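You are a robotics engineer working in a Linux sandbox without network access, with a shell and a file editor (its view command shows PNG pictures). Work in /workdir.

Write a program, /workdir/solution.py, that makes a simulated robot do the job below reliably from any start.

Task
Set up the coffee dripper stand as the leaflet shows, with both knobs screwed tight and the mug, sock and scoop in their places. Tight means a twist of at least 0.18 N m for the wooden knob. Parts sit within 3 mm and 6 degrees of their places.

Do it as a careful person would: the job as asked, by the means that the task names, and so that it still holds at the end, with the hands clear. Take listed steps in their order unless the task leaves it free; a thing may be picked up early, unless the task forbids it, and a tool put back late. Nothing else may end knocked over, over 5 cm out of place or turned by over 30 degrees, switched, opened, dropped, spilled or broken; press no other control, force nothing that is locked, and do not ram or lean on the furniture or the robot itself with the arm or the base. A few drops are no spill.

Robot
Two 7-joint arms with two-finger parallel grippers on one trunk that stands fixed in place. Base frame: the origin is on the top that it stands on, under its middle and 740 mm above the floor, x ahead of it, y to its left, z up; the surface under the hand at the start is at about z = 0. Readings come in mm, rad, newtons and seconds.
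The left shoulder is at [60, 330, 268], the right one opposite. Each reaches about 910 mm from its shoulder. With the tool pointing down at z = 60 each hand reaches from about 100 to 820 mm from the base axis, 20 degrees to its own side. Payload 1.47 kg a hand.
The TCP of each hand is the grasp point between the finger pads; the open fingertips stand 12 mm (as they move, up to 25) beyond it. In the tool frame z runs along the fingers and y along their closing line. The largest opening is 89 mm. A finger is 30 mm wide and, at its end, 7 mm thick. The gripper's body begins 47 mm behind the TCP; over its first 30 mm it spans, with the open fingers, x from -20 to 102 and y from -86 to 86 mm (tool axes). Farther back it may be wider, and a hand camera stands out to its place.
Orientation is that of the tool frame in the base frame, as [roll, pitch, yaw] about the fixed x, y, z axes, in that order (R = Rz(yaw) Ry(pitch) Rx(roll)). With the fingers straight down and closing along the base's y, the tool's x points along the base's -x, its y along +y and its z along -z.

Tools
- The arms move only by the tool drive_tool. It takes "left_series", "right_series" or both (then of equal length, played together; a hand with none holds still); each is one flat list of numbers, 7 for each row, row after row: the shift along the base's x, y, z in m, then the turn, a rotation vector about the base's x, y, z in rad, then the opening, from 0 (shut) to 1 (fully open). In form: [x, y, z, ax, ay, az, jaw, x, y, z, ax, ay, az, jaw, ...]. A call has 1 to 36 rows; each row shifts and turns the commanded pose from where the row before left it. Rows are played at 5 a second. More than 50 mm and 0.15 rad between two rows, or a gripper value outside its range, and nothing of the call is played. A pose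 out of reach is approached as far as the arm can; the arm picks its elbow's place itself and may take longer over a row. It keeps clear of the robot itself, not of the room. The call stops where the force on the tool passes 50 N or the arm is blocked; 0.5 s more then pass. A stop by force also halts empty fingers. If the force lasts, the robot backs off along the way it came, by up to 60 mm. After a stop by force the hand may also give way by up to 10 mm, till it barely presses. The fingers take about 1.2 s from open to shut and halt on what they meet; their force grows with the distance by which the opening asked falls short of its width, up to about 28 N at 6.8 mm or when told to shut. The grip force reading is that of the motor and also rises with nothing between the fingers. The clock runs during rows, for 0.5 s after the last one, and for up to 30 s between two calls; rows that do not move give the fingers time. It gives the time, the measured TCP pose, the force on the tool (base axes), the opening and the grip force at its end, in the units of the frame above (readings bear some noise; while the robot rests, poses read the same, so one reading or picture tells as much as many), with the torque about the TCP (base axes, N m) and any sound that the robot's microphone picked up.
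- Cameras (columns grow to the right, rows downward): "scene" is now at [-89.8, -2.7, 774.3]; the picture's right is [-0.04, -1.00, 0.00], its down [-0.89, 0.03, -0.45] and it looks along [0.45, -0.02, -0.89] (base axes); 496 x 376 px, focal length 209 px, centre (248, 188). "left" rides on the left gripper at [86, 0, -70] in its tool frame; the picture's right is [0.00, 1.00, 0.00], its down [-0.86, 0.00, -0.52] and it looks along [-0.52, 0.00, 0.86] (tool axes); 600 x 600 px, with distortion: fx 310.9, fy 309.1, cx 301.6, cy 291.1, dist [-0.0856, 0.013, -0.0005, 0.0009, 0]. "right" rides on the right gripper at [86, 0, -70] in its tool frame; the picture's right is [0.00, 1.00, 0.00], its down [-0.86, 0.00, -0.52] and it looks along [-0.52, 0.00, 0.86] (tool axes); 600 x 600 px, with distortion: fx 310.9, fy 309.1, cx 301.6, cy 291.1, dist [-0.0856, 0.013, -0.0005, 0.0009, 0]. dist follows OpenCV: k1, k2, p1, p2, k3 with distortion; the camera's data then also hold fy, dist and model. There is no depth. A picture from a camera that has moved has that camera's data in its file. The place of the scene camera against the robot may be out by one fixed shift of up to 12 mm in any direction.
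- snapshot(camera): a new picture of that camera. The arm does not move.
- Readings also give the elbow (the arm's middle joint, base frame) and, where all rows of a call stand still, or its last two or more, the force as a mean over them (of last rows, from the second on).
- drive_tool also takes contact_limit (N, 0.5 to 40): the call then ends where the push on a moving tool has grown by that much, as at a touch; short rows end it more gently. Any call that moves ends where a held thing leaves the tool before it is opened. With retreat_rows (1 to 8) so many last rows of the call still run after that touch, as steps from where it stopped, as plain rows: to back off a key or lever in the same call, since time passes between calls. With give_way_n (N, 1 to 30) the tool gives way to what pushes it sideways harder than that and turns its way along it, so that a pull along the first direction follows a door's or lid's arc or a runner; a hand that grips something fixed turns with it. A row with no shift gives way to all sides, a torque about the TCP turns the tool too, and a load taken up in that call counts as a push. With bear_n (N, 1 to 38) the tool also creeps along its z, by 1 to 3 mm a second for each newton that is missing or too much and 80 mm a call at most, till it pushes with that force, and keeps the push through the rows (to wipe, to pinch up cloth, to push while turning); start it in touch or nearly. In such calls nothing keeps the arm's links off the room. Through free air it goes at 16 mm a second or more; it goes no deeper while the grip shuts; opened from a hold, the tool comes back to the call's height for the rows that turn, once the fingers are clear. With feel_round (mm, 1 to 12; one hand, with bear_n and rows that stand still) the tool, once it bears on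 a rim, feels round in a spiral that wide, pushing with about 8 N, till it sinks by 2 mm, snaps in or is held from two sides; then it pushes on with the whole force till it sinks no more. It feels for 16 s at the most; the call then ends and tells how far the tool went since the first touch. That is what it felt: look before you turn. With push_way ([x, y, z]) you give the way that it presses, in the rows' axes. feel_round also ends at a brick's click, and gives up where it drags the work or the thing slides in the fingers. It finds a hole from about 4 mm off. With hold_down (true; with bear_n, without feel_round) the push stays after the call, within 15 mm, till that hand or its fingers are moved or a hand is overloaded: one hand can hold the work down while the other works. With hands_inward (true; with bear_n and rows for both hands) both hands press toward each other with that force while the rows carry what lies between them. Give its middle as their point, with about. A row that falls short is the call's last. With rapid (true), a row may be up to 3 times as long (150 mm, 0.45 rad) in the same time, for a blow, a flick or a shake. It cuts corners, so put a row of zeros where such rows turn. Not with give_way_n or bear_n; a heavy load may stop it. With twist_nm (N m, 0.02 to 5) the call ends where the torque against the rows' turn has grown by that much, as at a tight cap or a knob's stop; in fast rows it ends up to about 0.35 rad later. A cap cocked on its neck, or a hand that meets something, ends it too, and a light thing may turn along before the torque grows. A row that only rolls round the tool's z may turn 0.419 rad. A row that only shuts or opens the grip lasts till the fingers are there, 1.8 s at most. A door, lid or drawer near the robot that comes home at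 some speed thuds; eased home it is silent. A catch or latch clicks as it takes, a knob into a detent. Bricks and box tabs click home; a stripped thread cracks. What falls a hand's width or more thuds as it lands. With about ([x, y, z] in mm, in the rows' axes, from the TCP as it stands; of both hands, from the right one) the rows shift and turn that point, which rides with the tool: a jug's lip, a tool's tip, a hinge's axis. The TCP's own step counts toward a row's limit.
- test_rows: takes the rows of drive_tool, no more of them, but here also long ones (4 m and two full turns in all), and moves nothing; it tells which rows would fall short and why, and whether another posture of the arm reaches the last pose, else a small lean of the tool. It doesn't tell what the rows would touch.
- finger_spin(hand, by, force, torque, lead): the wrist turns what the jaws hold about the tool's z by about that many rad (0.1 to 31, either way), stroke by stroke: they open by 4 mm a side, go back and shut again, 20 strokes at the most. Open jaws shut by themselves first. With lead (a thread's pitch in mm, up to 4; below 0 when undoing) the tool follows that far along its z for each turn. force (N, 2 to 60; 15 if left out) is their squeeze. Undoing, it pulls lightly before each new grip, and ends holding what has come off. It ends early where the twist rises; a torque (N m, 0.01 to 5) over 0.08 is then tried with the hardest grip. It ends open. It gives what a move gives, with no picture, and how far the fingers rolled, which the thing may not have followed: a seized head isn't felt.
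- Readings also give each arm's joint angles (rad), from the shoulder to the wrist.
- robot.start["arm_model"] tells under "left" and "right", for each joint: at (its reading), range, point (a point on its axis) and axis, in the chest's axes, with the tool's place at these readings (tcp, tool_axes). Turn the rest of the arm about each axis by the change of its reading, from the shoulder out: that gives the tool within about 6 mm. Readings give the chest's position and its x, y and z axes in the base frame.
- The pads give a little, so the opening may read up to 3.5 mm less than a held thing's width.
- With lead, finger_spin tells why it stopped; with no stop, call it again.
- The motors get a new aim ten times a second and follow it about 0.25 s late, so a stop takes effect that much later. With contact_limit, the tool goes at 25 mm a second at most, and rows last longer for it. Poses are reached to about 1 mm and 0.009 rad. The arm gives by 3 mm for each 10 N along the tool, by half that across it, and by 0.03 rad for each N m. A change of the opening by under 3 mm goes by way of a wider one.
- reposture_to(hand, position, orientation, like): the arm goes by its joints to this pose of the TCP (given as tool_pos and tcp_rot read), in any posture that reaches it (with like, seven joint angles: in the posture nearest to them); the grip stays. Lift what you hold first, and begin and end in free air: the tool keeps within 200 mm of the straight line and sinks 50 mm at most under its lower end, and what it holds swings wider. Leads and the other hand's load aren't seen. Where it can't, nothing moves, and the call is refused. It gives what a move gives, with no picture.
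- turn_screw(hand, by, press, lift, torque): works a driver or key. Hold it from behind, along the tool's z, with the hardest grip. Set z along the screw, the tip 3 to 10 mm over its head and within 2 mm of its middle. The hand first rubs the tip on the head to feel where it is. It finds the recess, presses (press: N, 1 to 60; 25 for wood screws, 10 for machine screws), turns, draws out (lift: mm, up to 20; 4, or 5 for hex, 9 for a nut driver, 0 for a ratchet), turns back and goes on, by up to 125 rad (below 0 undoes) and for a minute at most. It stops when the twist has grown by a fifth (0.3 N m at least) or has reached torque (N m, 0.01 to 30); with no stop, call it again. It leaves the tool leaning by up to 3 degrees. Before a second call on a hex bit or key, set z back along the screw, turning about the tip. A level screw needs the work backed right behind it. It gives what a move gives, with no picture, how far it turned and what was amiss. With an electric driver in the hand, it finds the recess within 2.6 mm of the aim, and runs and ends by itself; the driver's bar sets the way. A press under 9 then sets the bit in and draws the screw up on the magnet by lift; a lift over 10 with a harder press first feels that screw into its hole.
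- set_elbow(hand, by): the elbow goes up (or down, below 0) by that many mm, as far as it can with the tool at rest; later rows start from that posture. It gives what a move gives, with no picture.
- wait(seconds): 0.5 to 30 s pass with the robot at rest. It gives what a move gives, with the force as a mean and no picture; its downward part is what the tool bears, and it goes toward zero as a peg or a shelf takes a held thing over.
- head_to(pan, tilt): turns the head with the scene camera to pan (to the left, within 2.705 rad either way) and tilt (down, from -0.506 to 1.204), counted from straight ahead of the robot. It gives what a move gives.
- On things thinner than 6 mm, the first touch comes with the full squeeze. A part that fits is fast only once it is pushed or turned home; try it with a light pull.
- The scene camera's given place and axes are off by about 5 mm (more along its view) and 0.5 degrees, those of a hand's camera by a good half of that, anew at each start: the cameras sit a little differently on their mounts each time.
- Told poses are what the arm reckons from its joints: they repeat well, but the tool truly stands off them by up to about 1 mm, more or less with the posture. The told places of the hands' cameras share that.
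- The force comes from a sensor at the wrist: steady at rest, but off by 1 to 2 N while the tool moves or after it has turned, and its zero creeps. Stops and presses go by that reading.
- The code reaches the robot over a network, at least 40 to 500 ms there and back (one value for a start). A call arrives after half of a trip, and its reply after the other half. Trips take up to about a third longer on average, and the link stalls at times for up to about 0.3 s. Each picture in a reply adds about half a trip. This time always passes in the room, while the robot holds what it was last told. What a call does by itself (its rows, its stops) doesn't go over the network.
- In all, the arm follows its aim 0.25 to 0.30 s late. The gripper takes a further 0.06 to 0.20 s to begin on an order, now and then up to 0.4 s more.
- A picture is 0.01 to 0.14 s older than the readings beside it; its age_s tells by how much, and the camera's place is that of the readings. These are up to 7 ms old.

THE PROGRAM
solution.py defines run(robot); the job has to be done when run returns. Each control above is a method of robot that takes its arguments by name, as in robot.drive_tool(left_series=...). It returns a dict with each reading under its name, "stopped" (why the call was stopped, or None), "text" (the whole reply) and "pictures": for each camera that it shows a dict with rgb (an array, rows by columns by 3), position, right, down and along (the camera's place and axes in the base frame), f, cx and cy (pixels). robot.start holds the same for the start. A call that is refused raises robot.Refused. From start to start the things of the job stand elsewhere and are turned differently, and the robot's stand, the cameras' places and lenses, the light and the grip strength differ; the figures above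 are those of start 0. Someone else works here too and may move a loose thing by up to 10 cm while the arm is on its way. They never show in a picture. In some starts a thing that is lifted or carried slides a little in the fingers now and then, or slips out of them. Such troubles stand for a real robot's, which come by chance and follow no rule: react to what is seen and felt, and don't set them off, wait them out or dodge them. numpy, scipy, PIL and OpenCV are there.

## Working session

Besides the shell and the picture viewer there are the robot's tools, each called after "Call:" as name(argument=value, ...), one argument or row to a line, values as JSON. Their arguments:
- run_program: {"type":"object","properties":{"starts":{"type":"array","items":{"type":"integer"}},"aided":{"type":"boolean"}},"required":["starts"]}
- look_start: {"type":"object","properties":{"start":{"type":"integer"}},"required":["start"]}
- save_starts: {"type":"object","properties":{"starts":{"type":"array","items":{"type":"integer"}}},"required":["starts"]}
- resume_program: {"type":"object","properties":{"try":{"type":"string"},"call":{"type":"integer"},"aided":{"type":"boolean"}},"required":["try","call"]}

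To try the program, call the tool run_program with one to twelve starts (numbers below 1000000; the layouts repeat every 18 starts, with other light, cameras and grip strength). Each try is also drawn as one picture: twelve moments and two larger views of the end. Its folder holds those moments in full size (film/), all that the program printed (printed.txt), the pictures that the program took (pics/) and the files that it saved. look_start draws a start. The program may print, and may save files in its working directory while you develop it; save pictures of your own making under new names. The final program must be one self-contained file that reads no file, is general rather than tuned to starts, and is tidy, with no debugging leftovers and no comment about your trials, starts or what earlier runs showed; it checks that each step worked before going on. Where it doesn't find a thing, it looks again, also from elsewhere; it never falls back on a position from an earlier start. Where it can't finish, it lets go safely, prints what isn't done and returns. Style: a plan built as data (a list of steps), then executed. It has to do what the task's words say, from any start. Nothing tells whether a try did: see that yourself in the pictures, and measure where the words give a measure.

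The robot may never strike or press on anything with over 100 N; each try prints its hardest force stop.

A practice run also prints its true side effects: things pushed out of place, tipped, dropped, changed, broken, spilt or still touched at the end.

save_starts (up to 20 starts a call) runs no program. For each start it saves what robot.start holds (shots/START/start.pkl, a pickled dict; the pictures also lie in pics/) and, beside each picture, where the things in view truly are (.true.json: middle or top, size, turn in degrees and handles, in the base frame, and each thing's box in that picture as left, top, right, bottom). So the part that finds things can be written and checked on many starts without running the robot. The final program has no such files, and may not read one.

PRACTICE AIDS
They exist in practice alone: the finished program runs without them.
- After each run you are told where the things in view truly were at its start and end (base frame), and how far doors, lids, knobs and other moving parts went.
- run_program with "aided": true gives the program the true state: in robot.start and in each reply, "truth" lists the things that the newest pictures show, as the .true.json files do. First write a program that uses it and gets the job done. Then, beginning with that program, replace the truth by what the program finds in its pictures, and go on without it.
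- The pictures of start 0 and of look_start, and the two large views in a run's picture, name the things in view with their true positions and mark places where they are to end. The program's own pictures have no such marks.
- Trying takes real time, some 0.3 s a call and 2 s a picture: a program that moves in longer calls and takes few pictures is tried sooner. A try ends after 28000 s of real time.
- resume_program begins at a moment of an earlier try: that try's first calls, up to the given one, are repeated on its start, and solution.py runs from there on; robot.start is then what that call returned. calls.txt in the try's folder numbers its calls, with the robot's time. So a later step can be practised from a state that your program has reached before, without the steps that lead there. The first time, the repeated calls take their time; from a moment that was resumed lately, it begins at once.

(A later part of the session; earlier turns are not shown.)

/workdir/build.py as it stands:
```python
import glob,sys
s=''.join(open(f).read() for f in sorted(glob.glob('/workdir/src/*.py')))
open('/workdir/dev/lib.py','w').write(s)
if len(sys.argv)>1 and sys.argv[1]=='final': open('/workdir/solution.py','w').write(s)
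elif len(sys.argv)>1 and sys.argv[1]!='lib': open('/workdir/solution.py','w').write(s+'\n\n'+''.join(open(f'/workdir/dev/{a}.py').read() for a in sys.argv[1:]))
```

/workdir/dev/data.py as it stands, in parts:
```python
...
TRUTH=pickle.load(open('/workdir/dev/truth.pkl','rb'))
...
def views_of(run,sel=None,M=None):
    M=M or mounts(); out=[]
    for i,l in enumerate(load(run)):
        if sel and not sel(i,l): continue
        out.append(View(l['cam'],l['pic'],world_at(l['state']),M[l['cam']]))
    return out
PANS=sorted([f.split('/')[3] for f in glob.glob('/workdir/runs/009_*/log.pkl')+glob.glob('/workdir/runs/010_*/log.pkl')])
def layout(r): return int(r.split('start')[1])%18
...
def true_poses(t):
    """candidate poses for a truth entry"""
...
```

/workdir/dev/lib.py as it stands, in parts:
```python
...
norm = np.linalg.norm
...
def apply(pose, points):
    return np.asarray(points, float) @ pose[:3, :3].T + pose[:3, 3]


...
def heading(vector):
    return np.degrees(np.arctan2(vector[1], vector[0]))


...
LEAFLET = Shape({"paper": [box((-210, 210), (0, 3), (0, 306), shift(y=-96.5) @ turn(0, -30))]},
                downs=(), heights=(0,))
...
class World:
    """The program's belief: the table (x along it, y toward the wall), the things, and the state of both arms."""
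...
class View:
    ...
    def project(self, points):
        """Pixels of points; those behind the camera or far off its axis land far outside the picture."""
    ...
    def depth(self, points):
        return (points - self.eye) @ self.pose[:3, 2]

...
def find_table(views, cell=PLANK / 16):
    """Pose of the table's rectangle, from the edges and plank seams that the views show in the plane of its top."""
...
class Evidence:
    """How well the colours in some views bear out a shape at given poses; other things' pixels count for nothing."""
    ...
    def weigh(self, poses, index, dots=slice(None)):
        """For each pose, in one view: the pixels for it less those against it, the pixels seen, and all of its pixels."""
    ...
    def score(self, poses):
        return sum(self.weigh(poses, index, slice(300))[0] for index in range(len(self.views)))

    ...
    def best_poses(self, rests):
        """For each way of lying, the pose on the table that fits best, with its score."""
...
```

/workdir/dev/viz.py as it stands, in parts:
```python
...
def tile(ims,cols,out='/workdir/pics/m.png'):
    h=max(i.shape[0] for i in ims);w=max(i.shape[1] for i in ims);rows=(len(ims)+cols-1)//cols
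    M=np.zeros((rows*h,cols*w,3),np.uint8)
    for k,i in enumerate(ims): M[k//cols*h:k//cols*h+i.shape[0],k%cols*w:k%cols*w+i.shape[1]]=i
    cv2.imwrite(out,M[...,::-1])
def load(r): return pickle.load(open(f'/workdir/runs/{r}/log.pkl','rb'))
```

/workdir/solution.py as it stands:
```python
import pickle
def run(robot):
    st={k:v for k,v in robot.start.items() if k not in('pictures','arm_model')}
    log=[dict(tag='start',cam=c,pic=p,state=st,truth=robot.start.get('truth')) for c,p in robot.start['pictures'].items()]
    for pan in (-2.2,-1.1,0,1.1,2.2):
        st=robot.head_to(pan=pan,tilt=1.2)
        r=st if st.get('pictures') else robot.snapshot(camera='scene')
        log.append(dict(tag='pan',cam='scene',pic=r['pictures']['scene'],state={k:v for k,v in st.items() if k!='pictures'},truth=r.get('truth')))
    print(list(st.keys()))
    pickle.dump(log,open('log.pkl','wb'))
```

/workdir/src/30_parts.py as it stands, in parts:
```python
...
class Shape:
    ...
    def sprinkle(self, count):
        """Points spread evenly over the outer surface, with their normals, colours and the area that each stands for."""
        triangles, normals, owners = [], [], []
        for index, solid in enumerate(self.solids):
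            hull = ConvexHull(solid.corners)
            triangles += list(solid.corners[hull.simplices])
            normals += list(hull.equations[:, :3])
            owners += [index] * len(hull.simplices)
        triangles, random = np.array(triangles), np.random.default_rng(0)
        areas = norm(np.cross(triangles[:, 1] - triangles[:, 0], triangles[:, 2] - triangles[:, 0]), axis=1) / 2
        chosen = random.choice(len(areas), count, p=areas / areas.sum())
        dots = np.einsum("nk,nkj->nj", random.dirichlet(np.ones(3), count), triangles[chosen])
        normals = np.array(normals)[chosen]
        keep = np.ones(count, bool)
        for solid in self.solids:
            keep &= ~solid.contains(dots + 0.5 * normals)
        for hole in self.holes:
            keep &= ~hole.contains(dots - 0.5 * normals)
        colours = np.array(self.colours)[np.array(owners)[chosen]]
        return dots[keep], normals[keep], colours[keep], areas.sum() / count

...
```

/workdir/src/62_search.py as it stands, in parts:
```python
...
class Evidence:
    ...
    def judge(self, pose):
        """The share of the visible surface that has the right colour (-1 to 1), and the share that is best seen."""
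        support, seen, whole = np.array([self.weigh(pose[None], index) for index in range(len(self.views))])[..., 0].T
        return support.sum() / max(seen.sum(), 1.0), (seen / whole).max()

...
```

```bash
cd /workdir; cat src/60_views.py src/62_search.py; cat dev/data.py dev/viz.py dev/t.py dev/ex.py
```

```text
# ------------------------------------------------------------------------------------------------------- pictures

# For warmth, redness and brightness: where a colour begins, is full, starts to fade and ends.
COLOURS = {
    "red wood": ((0.3, 0.8, 5, 6), None, None),
    "light wood": ((0.18, 0.36, 0.85, 1.2), (-1, -0.9, 0.06, 0.12), None),
    "brass": ((0.18, 0.4, 5, 6), (-2, -1.9, 0.0, 0.05), None),
    "clay": ((0.2, 0.4, 0.95, 1.2), (0.02, 0.07, 1, 2), None),
    "cloth": ((0.1, 0.2, 0.5, 0.7), (-1, -0.9, 0.0, 0.04), None),
    "blue": ((-6, -5, -0.5, -0.25), None, None),
    "paper": ((0.0, 0.08, 0.3, 0.45), None, (0.1, 0.3, 1.0, 1.3)),
    "grey": ((-0.4, -0.2, 0.08, 0.18), None, None),
}


class Mount:
    """How a camera truly sits against its told place: a twist in its own axes, with the information held on it."""

    def __init__(self, spread):
        self.twist, self.information = np.zeros(6), np.diag(1 / np.repeat(spread, 3) ** 2)


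class View:
    """One picture, with its camera's geometry and the parts of the robot that may stand in it."""

    def __init__(self, camera, picture, world, mount):
        self.camera, self.mount, self.own = camera, mount, np.zeros(6)
        self.rgb = np.asarray(picture["rgb"], np.float32)
        self.size = np.array(self.rgb.shape[1::-1])
        axes = Rotation.from_matrix(np.c_[picture["right"], picture["down"], picture["along"]]).as_matrix()
        self.told = make_pose(picture["position"], axes)
        self.focal = np.array([picture["f"], picture.get("fy", picture["f"])])
        self.middle = np.array([picture["cx"], picture["cy"]]) - 0.5
        self.lens = np.array(picture.get("dist", np.zeros(5)), float)
        self.tools = dict(world.tool)
        self.robot = robot_bodies(world, camera)
        self.update()
        self.hidden = self.robot_mask()
        self.tones, self.likeness = self.balanced_tones(world), {}

    def update(self):
        self.pose = self.told @ from_twist(self.mount.twist + self.own)
        self.eye = self.pose[:3, 3]

    def project(self, points):
        """Pixels of points; those behind the camera or far off its axis land far outside the picture."""
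        local = (points - self.eye) @ self.pose[:3, :3]
        depth = np.maximum(local[..., 2], 1e-3)
        x, y = local[..., 0] / depth, local[..., 1] / depth
        k1, k2, p1, p2, k3 = self.lens
        r2 = np.minimum(x * x + y * y, 3.0)
        scale = 1 + r2 * (k1 + r2 * (k2 + r2 * k3))
        bent = np.stack([x * scale + 2 * p1 * x * y + p2 * (r2 + 2 * np.minimum(x * x, 3)),
                         y * scale + 2 * p2 * x * y + p1 * (r2 + 2 * np.minimum(y * y, 3))], -1)
        return np.clip(bent * self.focal + self.middle, -2e4, 2e4)

    def rays(self, pixels):
        """Directions through pixels, scaled to a depth of 1."""
        flat = cv2.undistortPoints(((pixels - self.middle) / self.focal)[:, None], np.eye(3), self.lens)[:, 0]
        return np.c_[flat, np.ones(len(flat))] @ self.pose[:3, :3].T

    def depth(self, points):
        return (points - self.eye) @ self.pose[:3, 2]

    def on_plane(self, pixels, height):
        rays = self.rays(pixels)
        return self.eye + rays * ((height - self.eye[2]) / np.minimum(rays[:, 2], -1e-3))[:, None]

    def frames(self, pixels, border=0):
        return ((pixels >= border) & (pixels <= self.size - 1 - border)).all(-1)

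    def sample(self, image, pixels):
        """Values of an image at an array (rows, columns, 2) of pixels; zero outside."""
        return cv2.remap(image, pixels.astype(np.float32), None, cv2.INTER_LINEAR)

    def fill(self, mask, corners, value=1):
        """Paints a convex piece, cut off just in front of the camera."""
        depth = self.depth(corners)
        front, back = corners[depth > 12], corners[depth <= 12]
        if len(front) < 1:
            return
        share = ((depth[depth > 12] - 12)[:, None] / (depth[depth > 12][:, None] - depth[depth <= 12]))[..., None]
        corners = np.r_[front, (front[:, None] + share * (back - front[:, None])).reshape(-1, 3)]
        corners = corners[cv2.convexHull(self.project(corners).astype(np.float32), returnPoints=False)[:, 0]]
        outline = np.linspace(corners, np.roll(corners, -1, 0), 6, endpoint=False, axis=1).reshape(-1, 3)
        cv2.fillPoly(mask, [self.project(outline).round().astype(np.int32)], value)

    def robot_mask(self):
        mask = np.zeros(self.size[::-1], np.uint8)
        for pose, solid in self.robot:
            self.fill(mask, apply(pose, solid.corners))
        return cv2.dilate(mask, np.ones((5, 5), np.uint8)) > 0

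    def balanced_tones(self, world):
        """Warmth, redness and brightness of each pixel, counted from those of the grey table."""
        red, green, blue = np.moveaxis(np.log(cv2.GaussianBlur(self.rgb, (0, 0), 0.6) + 6), 2, 0)
        tones = np.dstack([red - blue, (red + blue) / 2 - green, green])
        rows, columns = np.nonzero(~self.hidden[::5, ::5])
        points = self.on_plane(np.c_[columns, rows] * 5.0, 0.0)
        on_top = norm(points - (100, 0, 0), axis=1) < 300 if world.table is None else world.inside_table(points) > 20
        seen = tones[rows * 5, columns * 5]
        neutral = np.abs(seen[:, 0]) < 0.4
        seen = seen[neutral & on_top] if (neutral & on_top).sum() > 150 else seen[neutral]
        grey = np.median(seen, 0)
        return tones - np.median(seen[np.abs(seen[:, 0] - grey[0]) < 0.12], 0)

    def like(self, colour):
        """How much each pixel looks like a colour, from 0 to 1."""
        if colour not in self.likeness:
            shares = [np.interp(self.tones[..., channel], limits, (0, 1, 1, 0))
                      for channel, limits in enumerate(COLOURS[colour]) if limits]
            print_size = 9 if colour == "paper" else 1
            self.likeness[colour] = cv2.morphologyEx(np.prod(shares, axis=0).astype(np.float32), cv2.MORPH_CLOSE,
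                                                     np.ones((print_size, print_size)))
        return self.likeness[colour]


BALL = Solid(np.concatenate([ring(np.cos(a), np.sin(a), count=10) for a in (-1.3, -0.7, 0, 0.7, 1.3)]) * 1.08)


def robot_bodies(world, camera):
    """The robot as (pose, convex solid) pairs, less the housing of the camera that looks."""
    bodies = [(np.eye(4), solid) for solid in COLUMNS + (TRUNK[:3] if camera == "scene" else TRUNK)]
    for hand in HANDS:
        solids = hand_solids(world.opening[hand]) + ([] if hand == camera else CAMERA_HOUSING)
        bodies += [(world.tool[hand], solid) for solid in solids]
        centres, radii, _, _ = link_balls(hand, world.joints[hand])
        pieces = [np.r_[BALL.corners * radii[i] + centres[i], BALL.corners * radii[i + 1] + centres[i + 1]]
                  for i in range(LINK_COUNT - 1)]
        bodies += [(np.eye(4), Solid(corners)) for corners in pieces]
    return bodies


# -------------------------------------------------------------------------------------------------- finding things

def find_table(views, cell=PLANK / 16):
    """Pose of the table's rectangle, from the edges and plank seams that the views show in the plane of its top."""
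    ticks = np.arange(-140, 141) * cell
    plane = np.stack(np.broadcast_arrays(ticks[None, :], ticks[:, None], 0.0), -1)
    total, count = np.zeros(plane.shape[:2] + (5,), np.float32), np.zeros(plane.shape[:2] + (1,), np.float32)
    for view in views:
        pixels = view.project(plane)
        known = cv2.erode(view.sample((~view.hidden).astype(np.float32), pixels), np.ones((5, 5))) > 0.99
        smooth = cv2.medianBlur(view.tones, 5)
        tones = view.sample(smooth, pixels)[..., ::2] * np.float32((3, 1))
        seams = np.clip(view.tones[..., 2] - smooth[..., 2], 0, 0.08) * view.like("grey")
        seams = view.sample(cv2.dilate(seams, np.ones((3, 3))), pixels)
        total += np.dstack([*np.gradient(cv2.GaussianBlur(tones, (0, 0), 0.8), axis=(1, 0)), seams]) * known[..., None]
        count += known[..., None]
    slopes, seams = np.split(total / np.maximum(count, 1), [4], axis=2)
    slopes, seams = slopes / (norm(slopes, axis=2, keepdims=True) + 0.05), seams[..., 0] / 0.08
    half_x, half_y = np.round(TABLE_HALF / cell).astype(int)
    best = (-np.inf, None)
    for yaw in range(180):
        frame, spin = turn(2, yaw), cv2.getRotationMatrix2D((140, 140), yaw, 1.0)
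        turned, lines = (cv2.warpAffine(image, spin, seams.shape) for image in (slopes, seams))
        along, across = (np.hypot(*(turned[..., c] * frame[0, k] + turned[..., c + 2] * frame[1, k] for c in (0, 1)))
                         for k in (0, 1))
        lines = lines - (np.roll(lines, 3, 0) + np.roll(lines, -3, 0)) / 2
        sides, lines = (cv2.blur(image, (2 * half_x + 1, 1)) * half_x for image in (across - along, lines))
        ends = cv2.blur(along - across, (1, 2 * half_y + 1)) * half_y
        score = sum(np.roll(sides, k * half_y, 0) + np.roll(ends, k * half_x, 1) for k in (1, -1))
        score += sum(np.roll(lines, 16 * k, 0) for k in range(-2, 3))
        for foot in apply(inverse(frame), list(SHOULDER.values())):
            score[:, np.abs(ticks - foot[0]) > TABLE_HALF[0] - 30] = -np.inf
            score[np.abs(ticks - foot[1]) > TABLE_HALF[1] - 30] = -np.inf
        row, column = np.unravel_index(score.argmax(), score.shape)
        if score[row, column] > best[0]:
            best = (score[row, column], frame @ shift(ticks[column], ticks[row]))
    return best[1]


def covered(view, things):
    """Mask of the pixels that the robot or these things take up."""
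    mask = np.zeros(view.size[::-1], np.uint8)
    for thing in things:
        own = np.zeros_like(mask)
        for solid in thing.shape.solids:
            view.fill(own, apply(thing.pose, solid.corners))
        mask |= own
    grow = 2 * int(view.focal[0] / 110) + 1
    return (cv2.dilate(mask, np.ones((grow, grow), np.uint8)) > 0) | view.hidden


class Evidence:
    """How well the colours in some views bear out a shape at given poses; other things' pixels count for nothing."""

    def __init__(self, world, views, thing):
        self.world, self.views, self.shape = world, views, thing.shape
        self.palette = sorted(set(self.shape.colours))
        self.dot_layer = np.array([self.palette.index(colour) for colour in self.shape.dot_colours])
        self.maps, self.free = [], []
        for view in views:
            others = [other for other in world.located() if other is not thing and not (
                thing.shape is SOCK and other.shape is BEAKER)]
            free = ~covered(view, others)
            against = 0.35 + 0.65 * view.like("grey")
            layers = [(view.like(colour) - (1 - view.like(colour)) * against) * free for colour in self.palette]
            self.maps.append(np.pad(np.array(layers, np.float32), ((0, 0), (1, 1), (1, 1))))
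            self.free.append(np.pad(free, 1))

    def weigh(self, poses, index, dots=slice(None)):
        """For each pose, in one view: the pixels for it less those against it, the pixels seen, and all of its pixels."""
        view, shape = self.views[index], self.shape
        rotations = np.swapaxes(poses[:, :3, :3], 1, 2)
        points = shape.dots[dots] @ rotations + poses[:, None, :3, 3]
        toward = view.eye - points.mean(1)
        toward *= (view.focal[0] ** 2 / norm(toward, axis=1) ** 3)[:, None]
        facing = np.einsum("pnj,pj->pn", shape.normals[dots] @ rotations, toward)
        weight = np.maximum(facing, 0) * shape.dot_area * len(shape.dots) / points.shape[1]
        column, row = np.moveaxis(np.clip(view.project(points) + 1.5, 0, view.size + 1).astype(int), 2, 0)
        return ((weight * self.maps[index][self.dot_layer[dots], row, column]).sum(1),
                (weight * self.free[index][row, column]).sum(1), weight.sum(1))

    def score(self, poses):
        return sum(self.weigh(poses, index, slice(300))[0] for index in range(len(self.views)))

    def judge(self, pose):
        """The share of the visible surface that has the right colour (-1 to 1), and the share that is best seen."""
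        support, seen, whole = np.array([self.weigh(pose[None], index) for index in range(len(self.views))])[..., 0].T
        return support.sum() / max(seen.sum(), 1.0), (seen / whole).max()

    def seeds(self, index, rest, spacing):
        """Places on the table near which a view shows the shape's colours."""
        view = self.views[index]
        shown = cv2.morphologyEx(np.uint8(self.maps[index].max(0)[1:-1, 1:-1] > 0.3), cv2.MORPH_OPEN, np.ones((3, 3)))
        rows, columns = np.nonzero(shown[::2, ::2])
        if not len(rows):
            return np.zeros((0, 2))
        points = view.on_plane(np.c_[columns, rows] * 2.0, apply(rest, self.shape.centre)[2])
        cells = np.unique(np.round(points[self.world.inside_table(points) > -10, :2] / spacing), axis=0)
        reach = int(min(0.4 * self.shape.radius, 32) / spacing)
        around = np.array(list(itertools.product(range(-reach, reach + 1), repeat=2)))
        places = np.unique((cells[:, None] + around).reshape(-1, 2), axis=0) * spacing
        return places[self.world.inside_table(np.c_[places, np.zeros(len(places))]) > 0.3 * self.shape.radius - 20]

    def best_poses(self, rests):
        """For each way of lying, the pose on the table that fits best, with its score."""
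        random, found = np.random.default_rng(2), []
        spacing = float(np.clip(self.shape.radius / 10, 5, 20))
        for rest in rests:
            centred = shift(*-apply(rest, self.shape.centre)[:2]) @ rest
            round_ = self.shape.spins and abs(rest[2, 2]) > 0.99
            yaws = [0.0] if round_ else np.radians(np.arange(0, 360, 15 if self.shape.radius < 80 else 10))
            tries = []
            for index in range(len(self.views)):
                places = np.array([(x, y, yaw) for x, y in self.seeds(index, rest, spacing) for yaw in yaws])
                if len(places):
                    scores = np.concatenate([self.weigh(laid(part, centred), index, slice(70))[0]
                                             for part in np.array_split(places, len(places) // 3000 + 1)])
                    tries += distinct(places[np.argsort(-scores)[:600]], self.shape.radius)
            if not tries:
                continue
            tries = np.array(tries)
            for size in (1.0, 0.7, 0.5, 0.3, 0.2, 0.1):
                moves = random.normal(0, 1, (len(tries), 30, 3)) * size * (spacing, spacing, 0.2 * (not round_))
                moves[:, 0] = 0
                moved = tries[:, None] + moves
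                scores = self.score(laid(moved.reshape(-1, 3), centred)).reshape(len(tries), -1)
                order = np.argsort(-scores.max(1))[:max(3, len(tries) * 2 // 3)]
                tries = moved[order, scores[order].argmax(1)]
            found.append((scores.max(), laid(tries[:1], centred)[0]))
        return sorted(found, key=lambda entry: -entry[0])


def laid(places, rest):
    """Poses from rows of (x, y, yaw)."""
    poses = np.tile(np.eye(4), (len(places), 1, 1))
    poses[:, :3, :3], poses[:, :2, 3] = axis_rotation(2, places[:, 2]), places[:, :2]
    return poses @ rest


def distinct(places, radius, count=6):
    """The first few of the rows (x, y, yaw) that are not near one another."""
    kept = []
    while len(places) and len(kept) < count:
        kept.append(places[0])
        turned = np.abs(np.angle(np.exp(1j * (places[:, 2] - places[0, 2]))))
        places = places[(norm(places[:, :2] - places[0, :2], axis=1) > 0.4 * radius) | (turned > 0.7)]
    return kept
import sys,glob,json; sys.path.insert(0,'/workdir/dev')
from viz import *
from lib import *
np.set_printoptions(precision=2,suppress=True,linewidth=170)
def truths(layout):
    T={}
    items=[t for c in ['scene','left','right'] for t in json.load(open(f'/workdir/shots/{layout}/pics/000_{c}.true.json'))['things']]
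    for f in glob.glob('/workdir/runs/0[01][09]_start*/log.pkl'):
        if int(f.split('start')[1].split('/')[0])%18==layout and f.split('/')[3][:3] in('009','010'):
            for l in pickle.load(open(f,'rb')): items+=l['truth'] or []
    for t in items: T[(t['name'],round(t['centre'][0]/8),round(t['centre'][1]/8))]=t
    out=[]
    for t in T.values():
        if not any(o['name']==t['name'] and norm(np.subtract(o['centre'],t['centre']))<5 for o in out): out.append(t)
    return out
if __name__=='__main__':
    A={l:truths(l) for l in range(18)}
    pickle.dump(A,open('/workdir/dev/truth.pkl','wb'))
    for l in A: print(l,len(A[l]),[(t['name'],t['centre'],t['yaw']) for t in A[l] if t['name'] in('leaflet','clay beaker','scoop block')])
TRUTH=pickle.load(open('/workdir/dev/truth.pkl','rb'))
class FakeRobot:
    def __init__(s,st): s.start=st
def world_at(state,w=None):
    w=w or World(); Body(FakeRobot(state),w); return w
def mounts(): return {'scene':Mount((6.,.009)),'left':Mount((2.,.004)),'right':Mount((2.,.004))}
def views_of(run,sel=None,M=None):
    M=M or mounts(); out=[]
    for i,l in enumerate(load(run)):
        if sel and not sel(i,l): continue
        out.append(View(l['cam'],l['pic'],world_at(l['state']),M[l['cam']]))
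    return out
PANS=sorted([f.split('/')[3] for f in glob.glob('/workdir/runs/009_*/log.pkl')+glob.glob('/workdir/runs/010_*/log.pkl')])
def layout(r): return int(r.split('start')[1])%18
NAMES={'dripper base':BASE,'dripper post':POST,'dripper top':TOP,'enamel mug':MUG,'cotton coffee sock':SOCK,'coffee scoop':SCOOP,'wooden knob':KNOB,'scoop block':BLOCK,'leaflet':LEAFLET,'clay beaker':BEAKER}
def true_poses(t):
    """candidate poses for a truth entry"""
    s=NAMES[t['name']]; c=np.array(t['centre']); yaw=t['yaw']; tilt=t['tilt']
    if s is POST and tilt>45: Rs=[turn(2,yaw)@turn(0,-90)]
    elif s is SCOOP and tilt>45: Rs=[turn(2,yaw)@turn(0,tilt)]
    elif s is SOCK and tilt>45:
        Rs=[turn(2,yaw-heading(r[:3,0]))@r for r in s.rests[:2]]
    else: Rs=[turn(2,yaw)]
    cen=s.centre if s is not LEAFLET else np.array([0,0,133.])
    return [make_pose(c-R[:3,:3]@cen,R[:3,:3]) for R in Rs]
import numpy as np,cv2,pickle
def project(pic,P):
    d=np.asarray(P,float)-pic['position']; z=d@pic['along']; x=d@pic['right']/z; y=d@pic['down']/z
    r2=x*x+y*y
    if 'dist' in pic:
        k1,k2,p1,p2,k3=pic['dist']; k=1+r2*(k1+r2*(k2+r2*k3))
        x,y=x*k+2*p1*x*y+p2*(r2+2*x*x),y*k+p1*(r2+2*y*y)+2*p2*x*y
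    uv=np.stack([pic['f']*x+pic['cx'],pic.get('fy',pic['f'])*y+pic['cy']],-1)
    uv[(z<=1)|(r2>4)]=-1e4
    return uv
def ortho(pic,o,ex,ey,xr,yr,s,grid=0,col=(0,255,255)):
    xs=np.arange(xr[0],xr[1],1/s); ys=np.arange(yr[1],yr[0],-1/s)
    X,Y=np.meshgrid(xs,ys); P=np.array(o,float)+X[...,None]*np.array(ex)+Y[...,None]*np.array(ey)
    uv=project(pic,P).astype(np.float32)
    im=cv2.remap(pic['rgb'],uv[...,0],uv[...,1],cv2.INTER_CUBIC)
    if grid:
        ov=im.copy()
        for x in np.arange(np.ceil(xr[0]/grid)*grid,xr[1],grid):
            c=int(round((x-xr[0])*s)); cv2.line(ov,(c,0),(c,im.shape[0]),col,1)
        for y in np.arange(np.ceil(yr[0]/grid)*grid,yr[1],grid):
            c=int(round((yr[1]-y)*s)); cv2.line(ov,(0,c),(im.shape[1],c),col,1)
        im=cv2.addWeighted(im,.72,ov,.28,0)
        for x in np.arange(np.ceil(xr[0]/grid)*grid,xr[1],grid):
            cv2.putText(im,'%d'%x,(int((x-xr[0])*s)+1,10),0,.33,(255,255,0))
        for y in np.arange(np.ceil(yr[0]/grid)*grid,yr[1],grid):
            cv2.putText(im,'%d'%y,(0,int((yr[1]-y)*s)-1),0,.33,(255,255,0))
    return im
def tile(ims,cols,out='/workdir/pics/m.png'):
    h=max(i.shape[0] for i in ims);w=max(i.shape[1] for i in ims);rows=(len(ims)+cols-1)//cols
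    M=np.zeros((rows*h,cols*w,3),np.uint8)
    for k,i in enumerate(ims): M[k//cols*h:k//cols*h+i.shape[0],k%cols*w:k%cols*w+i.shape[1]]=i
    cv2.imwrite(out,M[...,::-1])
def load(r): return pickle.load(open(f'/workdir/runs/{r}/log.pkl','rb'))
from data import *
import time
for r in PANS:
    V=views_of(r,lambda i,l:i!=0 and i!=3)
    t=time.time(); T=find_table([v for v in V if v.camera=='scene']); t1=time.time()-t
    w=World(); w.table=T
    if T[0,1]>0: w.table=T@turn(2,180)
    t=time.time(); ev=Evidence(w,V,w['leaflet']); b=ev.best_poses(LEAFLET.starts); p=b[0][1]
    tr=[(p[:2,3].round()-t['centre'][:2],round(heading(p[:3,0])-t['yaw'])) for t in TRUTH[layout(r)] if t['name']=='leaflet']
    print(r,layout(r),'table',T[:2,3].round(),heading(w.table[:3,0]).round(),'leaf',tr or (p[:2,3].round(),heading(p[:3,0]).round()),np.array(ev.judge(p)),round(t1,1),round(time.time()-t,1))
import pickle
from kin import *
np.set_printoptions(precision=3,suppress=True,linewidth=170)
CAMR=np.array([[0,1,0],[-0.855,0,-0.519],[-0.519,0,0.855]]).T
CAMP=np.array([86,0,-70.])
class X:
    def __init__(s,robot):
        s.r=robot;s.last=robot.start;s.log=[];s.jaw={'left':1.,'right':1.}
    def q(s,h): return np.array(s.last[h+'_joint angles'])
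    def pose(s,h): return np.array(s.last[h+'_tool_pos']),Rot.from_euler('xyz',s.last[h+'_tcp_rot']).as_matrix()
    def rep(s,h,p,R,sw=0):
        Q=ik_all(h,np.array(p,float),R,360)
        if not len(Q): print('no ik',p); return False
        c=abs(np.degrees(swivel(h,Q))-sw)+10*abs(Q[:,2])+10*abs(Q[:,4])+3*abs(Q-s.q(h)).sum(1); q=Q[c.argmin()]
        try:
            s.last=s.r.reposture_to(hand=h,position=list(map(float,p)),orientation=Rot.from_matrix(R).as_euler('xyz').tolist(),like=q.tolist())
            if s.last['stopped']: print(s.last['stopped'])
            return True
        except s.r.Refused as e: print('refused',p,e); return False
    def drive(s,h,rows,**k):
        s.last=s.r.drive_tool(**{h+'_series':[float(x) for r in rows for x in r]},**k); return s.last
    def grip(s,h,j):
        s.jaw[h]=j; return s.drive(h,[[0]*6+[j]]*2)
    def move(s,h,p,R=None,step=20,**k):
        p0,R0=s.pose(h)
        if R is None: R=R0
        d=np.array(p)-p0; w=Rot.from_matrix(R@R0.T).as_rotvec()
        n=int(min(36,max(np.ceil(np.linalg.norm(d)/step),np.ceil(np.linalg.norm(w)/.12),1)))
        return s.drive(h,[np.r_[d/1000/n,w/n,s.jaw[h]]]*n,**k)
    def snap(s,h,tag=''):
        r=s.r.snapshot(camera=h); s.log.append(dict(tag=tag,cam=h,pic=r['pictures'][h],state={k:v for k,v in s.last.items() if k!='pictures'},truth=r.get('truth'))); print('snap',len(s.log)-1,tag)
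    def lookpose(s,eye,at,dn,off=0):
        z=unit(np.array(at,float)-eye); x=unit(np.cross(dn,z)); y=np.cross(z,x)
        R=np.c_[x,y,z]@rx(np.radians(-off))@np.linalg.inv(CAMR)
        R=Rot.from_matrix(R).as_matrix()
        return np.array(eye)-R@CAMP,R
    def look(s,h,eye,at,dn,off=0,tag=''):
        if s.rep(h,*s.lookpose(eye,at,dn,off)): s.snap(h,tag)
    def see(s,h,at,yaw,tilt,dist,off=12,tag=''):
        R=down(yaw,tilt); a=np.radians(31.3-off)
        if s.rep(h,np.array(at)-R@[-np.sin(a),0,np.cos(a)]*dist-R@CAMP,R): s.snap(h,tag)
    def save(s): pickle.dump(s.log,open('log.pkl','wb'))
def T(p,R=np.eye(3)):
    M=np.eye(4);M[:3,:3]=R;M[:3,3]=p;return M
inv=np.linalg.inv
def up(M,d): return T([0,0,d])@M
def rzd(a): return rz(np.radians(a))
def tip(w): return 25.1-(62-np.sqrt(62**2-((w-14)/2)**2))
class Y(X):
    def P(s,h): return T(*s.pose(h))
    def go(s,h,M,sw=0): return s.rep(h,M[:3,3],M[:3,:3],sw)
    def mv(s,h,M,step=20,**k):
        r=s.move(h,M[:3,3],M[:3,:3],step,**k); s.show(h); return r
    def show(s,h,tag=''):
        r=s.last; L=r['text'].split('\n'); ex=[l for l in L if not l.startswith(('left','right','chest','head','clock'))]
        print(tag,r['clock'],r[h+'_tool_pos'],r[h+'_force'],r[h+'_torque'],r[h+'_opening'],r[h+'_gripper_force'],ex)
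    def tell(s,name):
        r=s.r.snapshot(camera='scene')
        for t in r['truth']:
            if any(n in t['name'] for n in name.split()): print('   TRUTH',t)
```

View /workdir/start0/pics/000_scene.png

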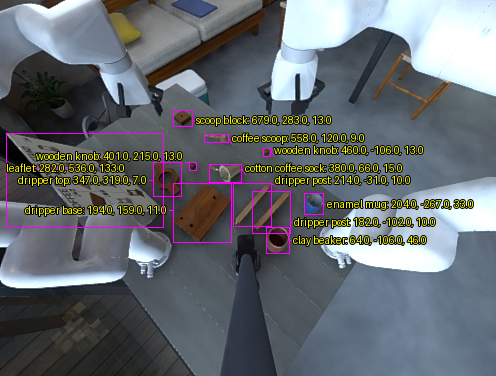

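```bash
cd /workdir/dev; cat > t2.py <<'E'
from data import *
for r in ['005_start18','006_start18','007_start11','008_start11']:
    L=load(r); print(r,len(L),[(i,l['cam'][0],l['tag']) for i,l in enumerate(L)])
L=load('005_start18')
tile([cv2.resize(l['pic']['rgb'],(300,300)) for l in L[:20]],5)
for t in TRUTH[0]: print(t)
E
python3 t2.py
```

```text
005_start18 28 [(0, 's', 'room'), (1, 's', 'room'), (2, 's', 'room'), (3, 's', 'room'), (4, 's', 'room'), (5, 'l', 'hand'), (6, 'l', 'hand'), (7, 'l', 'hand'), (8, 'l', 'hand'), (9, 'l', 'hand'), (10, 'l', 'hand'), (11, 'r', 'own'), (12, 'l', 'hand'), (13, 'r', 'own'), (14, 'l', 'hand'), (15, 'r', 'own'), (16, 'l', 'hand'), (17, 'l', ''), (18, 'l', 'leaf'), (19, 'l', 'leaf'), (20, 'l', 'leaf'), (21, 'l', 'leaf'), (22, 'l', 'leaf'), (23, 'l', 'leaf'), (24, 'l', 'leaf'), (25, 'l', 'leaf'), (26, 'l', 'leaf'), (27, 'l', '')]
006_start18 15 [(0, 'l', 'arm'), (1, 'l', 'arm'), (2, 'l', 'pole'), (3, 'l', 'pole'), (4, 'r', 'mug'), (5, 'r', 'mug'), (6, 'r', 'mug'), (7, 'r', 'knob'), (8, 'r', 'knob'), (9, 'r', 'sock'), (10, 'r', 'sock'), (11, 'r', 'sock'), (12, 'r', 'sock'), (13, 'r', 'sock'), (14, 'r', 'pole')]
007_start11 6 [(0, 'r', 'mug held'), (1, 'r', 'mug over'), (2, 'r', 'post held'), (3, 'r', 'post over'), (4, 'r', 'post held'), (5, 'r', 'post over')]
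008_start11 6 [(0, 'r', 'post held'), (1, 'r', 'lift'), (2, 'r', 'post over'), (3, 'r', 'post held'), (4, 'r', 'lift'), (5, 'r', 'post over')]
{'name': 'dripper base', 'centre': [194.0, 159.0, 11.0], 'size': [190.0, 130.0, 22.0], 'yaw': 143.0, 'tilt': 0, 'foot_top_z': [0.0, 22.0]}
{'name': 'dripper post', 'centre': [214.0, -31.0, 10.0], 'size': [20.0, 20.0, 222.0], 'yaw': 48.0, 'tilt': 90, 'foot_top_z': [0.0, 20.0]}
{'name': 'dripper post', 'centre': [182.0, -102.0, 10.0], 'size': [20.0, 20.0, 222.0], 'yaw': 45.0, 'tilt': 90, 'foot_top_z': [0.0, 20.0]}
{'name': 'dripper top', 'centre': [347.0, 319.0, 7.0], 'size': [176.0, 92.0, 14.0], 'yaw': -146.0, 'tilt': 0, 'foot_top_z': [0.0, 14.0]}
{'name': 'enamel mug', 'centre': [204.0, -267.0, 33.0], 'size': [81.0, 57.0, 66.0], 'yaw': -47.0, 'tilt': 0, 'foot_top_z': [0.0, 66.0]}
{'name': 'cotton coffee sock', 'centre': [380.0, 66.0, 15.0], 'size': [74.0, 132.0, 96.0], 'yaw': 176.0, 'tilt': 72, 'foot_top_z': [-54.0, 85.0]}
{'name': 'coffee scoop', 'centre': [558.0, 120.0, 9.0], 'size': [34.0, 20.0, 111.0], 'yaw': -17.0, 'tilt': 86, 'foot_top_z': [-5.0, 22.0]}
{'name': 'wooden knob', 'centre': [460.0, -106.0, 13.0], 'size': [28.0, 28.0, 25.0], 'yaw': -75.0, 'tilt': 0, 'foot_top_z': [0.0, 25.0]}
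{'name': 'wooden knob', 'centre': [401.0, 215.0, 13.0], 'size': [28.0, 28.0, 25.0], 'yaw': -40.0, 'tilt': 0, 'foot_top_z': [0.0, 25.0]}
{'name': 'leaflet', 'centre': [282.0, 536.0, 133.0], 'size': [420.0, 193.0, 265.0], 'yaw': 47.0, 'tilt': 0, 'foot_top_z': [0.0, 265.0]}
{'name': 'scoop block', 'centre': [679.0, 283.0, 13.0], 'size': [60.0, 60.0, 26.0], 'yaw': 45.0, 'tilt': 0, 'foot_top_z': [0.0, 26.0]}
{'name': 'clay beaker', 'centre': [64.0, -106.0, 46.0], 'size': [69.0, 69.0, 92.0], 'yaw': 45.0, 'tilt': 0, 'foot_top_z': [0.0, 92.0]}
```

```bash
cd /workdir; python3 build.py; cd dev; cat > t.py <<'E'
from data import *
ims=[]
for r in [PANS[i] for i in (0,3,7,9,11,4)]:
    V=views_of(r,lambda i,l:i!=0 and i!=3)
    T=find_table([v for v in V if v.camera=='scene'])
    w=World(); w.table=T
    ev=Evidence(w,V,w['leaflet']); b=ev.best_poses(LEAFLET.starts); p=b[0][1]
    tp=[true_poses(t)[0] for t in TRUTH[layout(r)] if t['name']=='leaflet'][0]
    k=np.argmax([ev.weigh(tp[None],i)[1][0] for i in range(len(V))]); v=V[k]
    print(r,k,v.camera,[ (ev.weigh(tp[None],i)[0].round(),ev.weigh(p[None],i)[0].round()) for i in range(len(V))])
    im=v.rgb.astype(np.uint8).copy(); m=np.repeat((127+127*ev.maps[k][0][1:-1,1:-1])[...,None],3,2).astype(np.uint8).copy()
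    for pose,c in((tp,(0,255,0)),(p,(255,0,0))):
        h=cv2.convexHull(v.project(apply(pose,LEAFLET.corners)).astype(np.int32))
        cv2.polylines(im,[h],True,c,1);cv2.polylines(m,[h],True,c,1)
    ims+=[cv2.resize(im,(400,304)),cv2.resize(m,(400,304))]
tile(ims,4)
E
python3 t.py
```

```text
009_start36 1 left [(array([0.]), array([0.])), (array([5939.]), array([7389.])), (array([-2.]), array([1.])), (array([-148.]), array([-52.])), (array([1394.]), array([1530.])), (array([241.]), array([303.]))]
009_start39 1 left [(array([0.]), array([-653.])), (array([13565.]), array([25670.])), (array([183.]), array([-391.])), (array([1636.]), array([587.])), (array([1274.]), array([424.])), (array([209.]), array([-83.]))]
009_start43 1 left [(array([944.]), array([0.])), (array([24311.]), array([31729.])), (array([16.]), array([-702.])), (array([1141.]), array([-63.])), (array([814.]), array([-558.])), (array([138.]), array([-386.]))]
009_start45 1 left [(array([0.]), array([0.])), (array([7393.]), array([6774.])), (array([82.]), array([0.])), (array([2863.]), array([2825.])), (array([2783.]), array([2917.])), (array([469.]), array([527.]))]
009_start47 1 left [(array([0.]), array([0.])), (array([5438.]), array([8990.])), (array([80.]), array([78.])), (array([-71.]), array([-495.])), (array([135.]), array([286.])), (array([16.]), array([-315.]))]
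009_start40 1 left [(array([0.]), array([0.])), (array([17367.]), array([26463.])), (array([50.]), array([-250.])), (array([3046.]), array([2060.])), (array([2770.]), array([1987.])), (array([222.]), array([-168.]))]
```

View /workdir/pics/m.png

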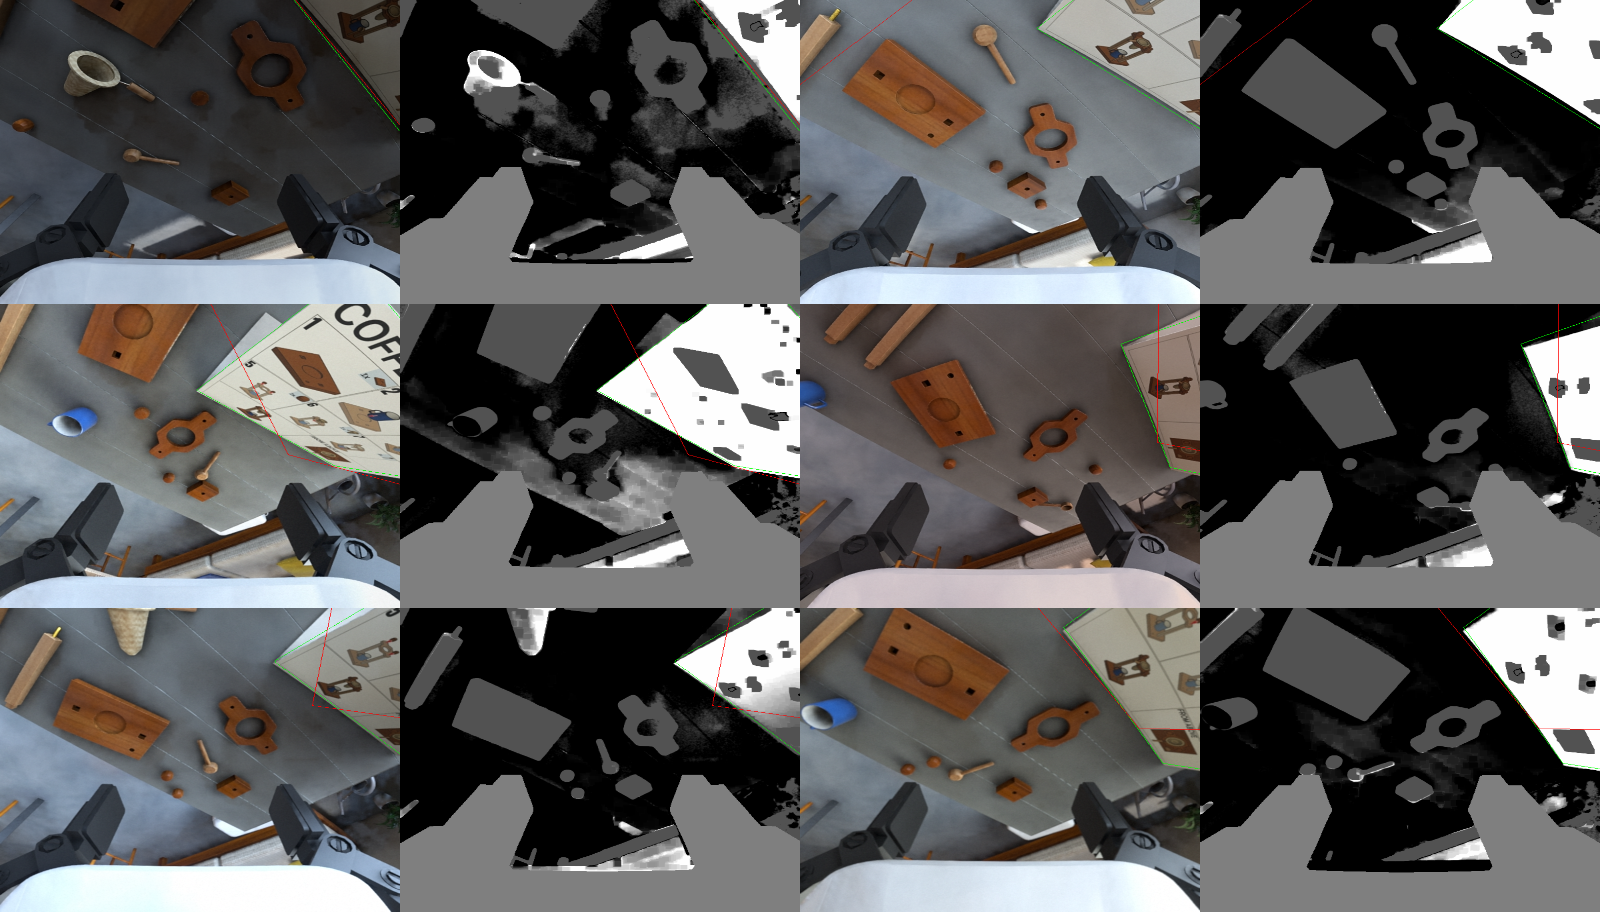

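```bash
cd /workdir; python3 - <<'E'
import re
f='src/62_search.py'; s=open(f).read()
old=s[s.index("        toward = view.eye - points.mean(1)"):s.index("        column, row = np.moveaxis")]
new='''        facing = np.einsum("pnj,pnj->pn", shape.normals[dots] @ rotations, view.eye - points)
        weight = np.maximum(facing, 0) * view.focal[0] ** 2 / np.maximum(view.depth(points), 0.8 * shape.radius + 60) ** 3
        weight *= shape.dot_area * len(shape.dots) / points.shape[1]
'''
open(f,'w').write(s.replace(old,new))
E
python3 build.py; cd dev; cat > t.py <<'E'
from data import *
import time,os
TAB=pickle.load(open('tables.pkl','rb')) if os.path.exists('tables.pkl') else {}
for r in PANS:
    V=views_of(r,lambda i,l:i!=0)
    if r not in TAB: TAB[r]=find_table([v for v in V if v.camera=='scene'])
    w=World(); w.table=TAB[r]
    t=time.time(); ev=Evidence(w,V,w['leaflet']); b=ev.best_poses(LEAFLET.starts); p=b[0][1]
    tr=[(p[:2,3].round()-t['centre'][:2],round(heading(p[:3,0])-t['yaw'])) for t in TRUTH[layout(r)] if t['name']=='leaflet']
    print(r,layout(r),'leaf',tr or (p[:2,3].round(),heading(p[:3,0]).round()),np.array(ev.judge(p)),round(time.time()-t,1))
pickle.dump(TAB,open('tables.pkl','wb'))
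E
python3 t.py
```

```text
009_start36 0 leaf [(array([-13., -11.]), 1)] [0.57 0.85] 2.1
009_start37 1 leaf [(array([-23.,  -9.]), 1)] [0.81 0.95] 2.1
009_start38 2 leaf [(array([ 3., 10.]), 1)] [0.88 0.98] 2.0
009_start39 3 leaf [(array([-5., -2.]), -1)] [0.83 1.  ] 1.2
009_start40 4 leaf [(array([-18., -17.]), 1)] [0.78 0.97] 1.4
009_start41 5 leaf [(array([ 73., 137.]), -39)] [0.72 0.53] 1.1
009_start42 6 leaf [(array([28., 35.]), -3)] [0.57 0.48] 0.9
009_start43 7 leaf [(array([-53.,  33.]), -98)] [0.32 0.84] 2.1
009_start44 8 leaf [(array([-54.,  -5.]), -23)] [0.73 0.51] 1.3
009_start45 9 leaf [(array([13.,  7.]), -5)] [0.75 0.98] 1.5
009_start46 10 leaf [(array([-5., -4.]), 0)] [0.71 1.  ] 1.5
009_start47 11 leaf [(array([-161.,  -64.]), -52)] [0.45 0.5 ] 1.5
010_start48 12 leaf (array([-131.,  402.]), np.float64(84.0)) [0.86 0.98] 1.1
010_start49 13 leaf [(array([-24., -14.]), 3)] [0.71 0.99] 1.4
010_start50 14 leaf (array([-338.,  186.]), np.float64(148.0)) [0.94 1.  ] 1.2
010_start51 15 leaf (array([-245.,   11.]), np.float64(136.0)) [0.73 0.97] 1.9
010_start52 16 leaf [(array([19., 26.]), 0)] [0.76 0.96] 2.1
010_start53 17 leaf [(array([-18.,  20.]), -3)] [0.82 0.84] 1.8
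010_start68 14 leaf (array([-336.,  179.]), np.float64(147.0)) [0.84 1.  ] 1.8
010_start69 15 leaf (array([-236.,    2.]), np.float64(137.0)) [0.61 0.96] 1.9
```

```bash
cd /workdir; python3 - <<'E'
f='src/30_parts.py'; s=open(f).read()
old=s[s.index("        triangles, random = np.array(triangles)"):s.index("        normals = np.array(normals)[chosen]")]
new='''        triangles = np.array(triangles)
        areas = norm(np.cross(triangles[:, 1] - triangles[:, 0], triangles[:, 2] - triangles[:, 0]), axis=1) / 2
        pick, depth, side = (0.5 + np.outer((0.8191725, 0.6710436, 0.5497005), np.arange(count))) % 1
        chosen = np.searchsorted(np.cumsum(areas), pick * areas.sum())
        shares = np.c_[1 - depth ** 0.5, depth ** 0.5 * (1 - side), depth ** 0.5 * side]
        dots = np.einsum("nk,nkj->nj", shares, triangles[chosen])
'''
open(f,'w').write(s.replace(old,new))
E
python3 build.py; cd dev; cat > t.py <<'E'
from data import *
import time,os
TAB=pickle.load(open('tables.pkl','rb'))
for r in PANS:
    V=views_of(r,lambda i,l:i!=0)
    w=World(); w.table=TAB[r]
    t=time.time(); ev=Evidence(w,V,w['leaflet']); b=ev.best_poses(LEAFLET.starts); p=b[0][1]
    tr=[(p[:2,3].round()-t['centre'][:2],round(heading(p[:3,0])-t['yaw']),ev.score(true_poses(t)[0][None]).round()) for t in TRUTH[layout(r)] if t['name']=='leaflet']
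    print(r,layout(r),'leaf',tr or (p[:2,3].round(),heading(p[:3,0]).round()),round(b[0][0]),np.array(ev.judge(p)),round(time.time()-t,1))
E
python3 t.py
```

```text
009_start36 0 leaf [(array([31., 51.]), 3, array([17023.]))] 23253 [0.68 0.94] 2.0
009_start37 1 leaf [(array([-37., -12.]), -16, array([42025.]))] 46825 [0.72 0.83] 1.4
009_start38 2 leaf [(array([ 6., 15.]), 2, array([19563.]))] 28432 [0.8  0.98] 1.3
009_start39 3 leaf [(array([2., 7.]), -1, array([30953.]))] 35209 [0.87 1.  ] 1.8
009_start40 4 leaf [(array([15.,  8.]), -1, array([43124.]))] 50097 [0.81 0.95] 1.8
009_start41 5 leaf [(array([ 69., 152.]), -26, array([49852.]))] 69732 [0.7  0.52] 1.2
009_start42 6 leaf [(array([-8.,  8.]), -8, array([6313.]))] 15273 [0.41 0.4 ] 0.8
009_start43 7 leaf [(array([-72., -15.]), -115, array([45392.]))] 48172 [0.3  0.86] 1.5
009_start44 8 leaf [(array([-3.,  6.]), -5, array([29002.]))] 36518 [0.79 0.7 ] 1.2
009_start45 9 leaf [(array([10., 10.]), -2, array([34651.]))] 40320 [0.86 0.99] 2.0
009_start46 10 leaf [(array([-33., -16.]), -10, array([29092.]))] 36140 [0.57 1.  ] 1.3
009_start47 11 leaf [(array([-4., -2.]), 1, array([19771.]))] 25501 [0.56 1.  ] 1.0
010_start48 12 leaf (array([-135.,  404.]), np.float64(84.0)) 19661 [0.86 0.97] 1.1
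010_start49 13 leaf [(array([-2.,  6.]), -1, array([28955.]))] 38275 [0.76 0.99] 1.2
010_start50 14 leaf (array([-333.,  184.]), np.float64(147.0)) 26619 [0.92 1.  ] 1.0
010_start51 15 leaf (array([-249.,   18.]), np.float64(136.0)) 33166 [0.72 0.96] 1.2
010_start52 16 leaf [(array([ 5., 19.]), 2, array([24540.]))] 33682 [0.73 0.97] 1.3
010_start53 17 leaf [(array([-4.,  5.]), 0, array([54515.]))] 59035 [0.83 0.92] 1.3
010_start68 14 leaf (array([-336.,  176.]), np.float64(147.0)) 20005 [0.82 1.  ] 1.2
010_start69 15 leaf (array([-239.,    6.]), np.float64(139.0)) 28542 [0.6  0.95] 1.9
```

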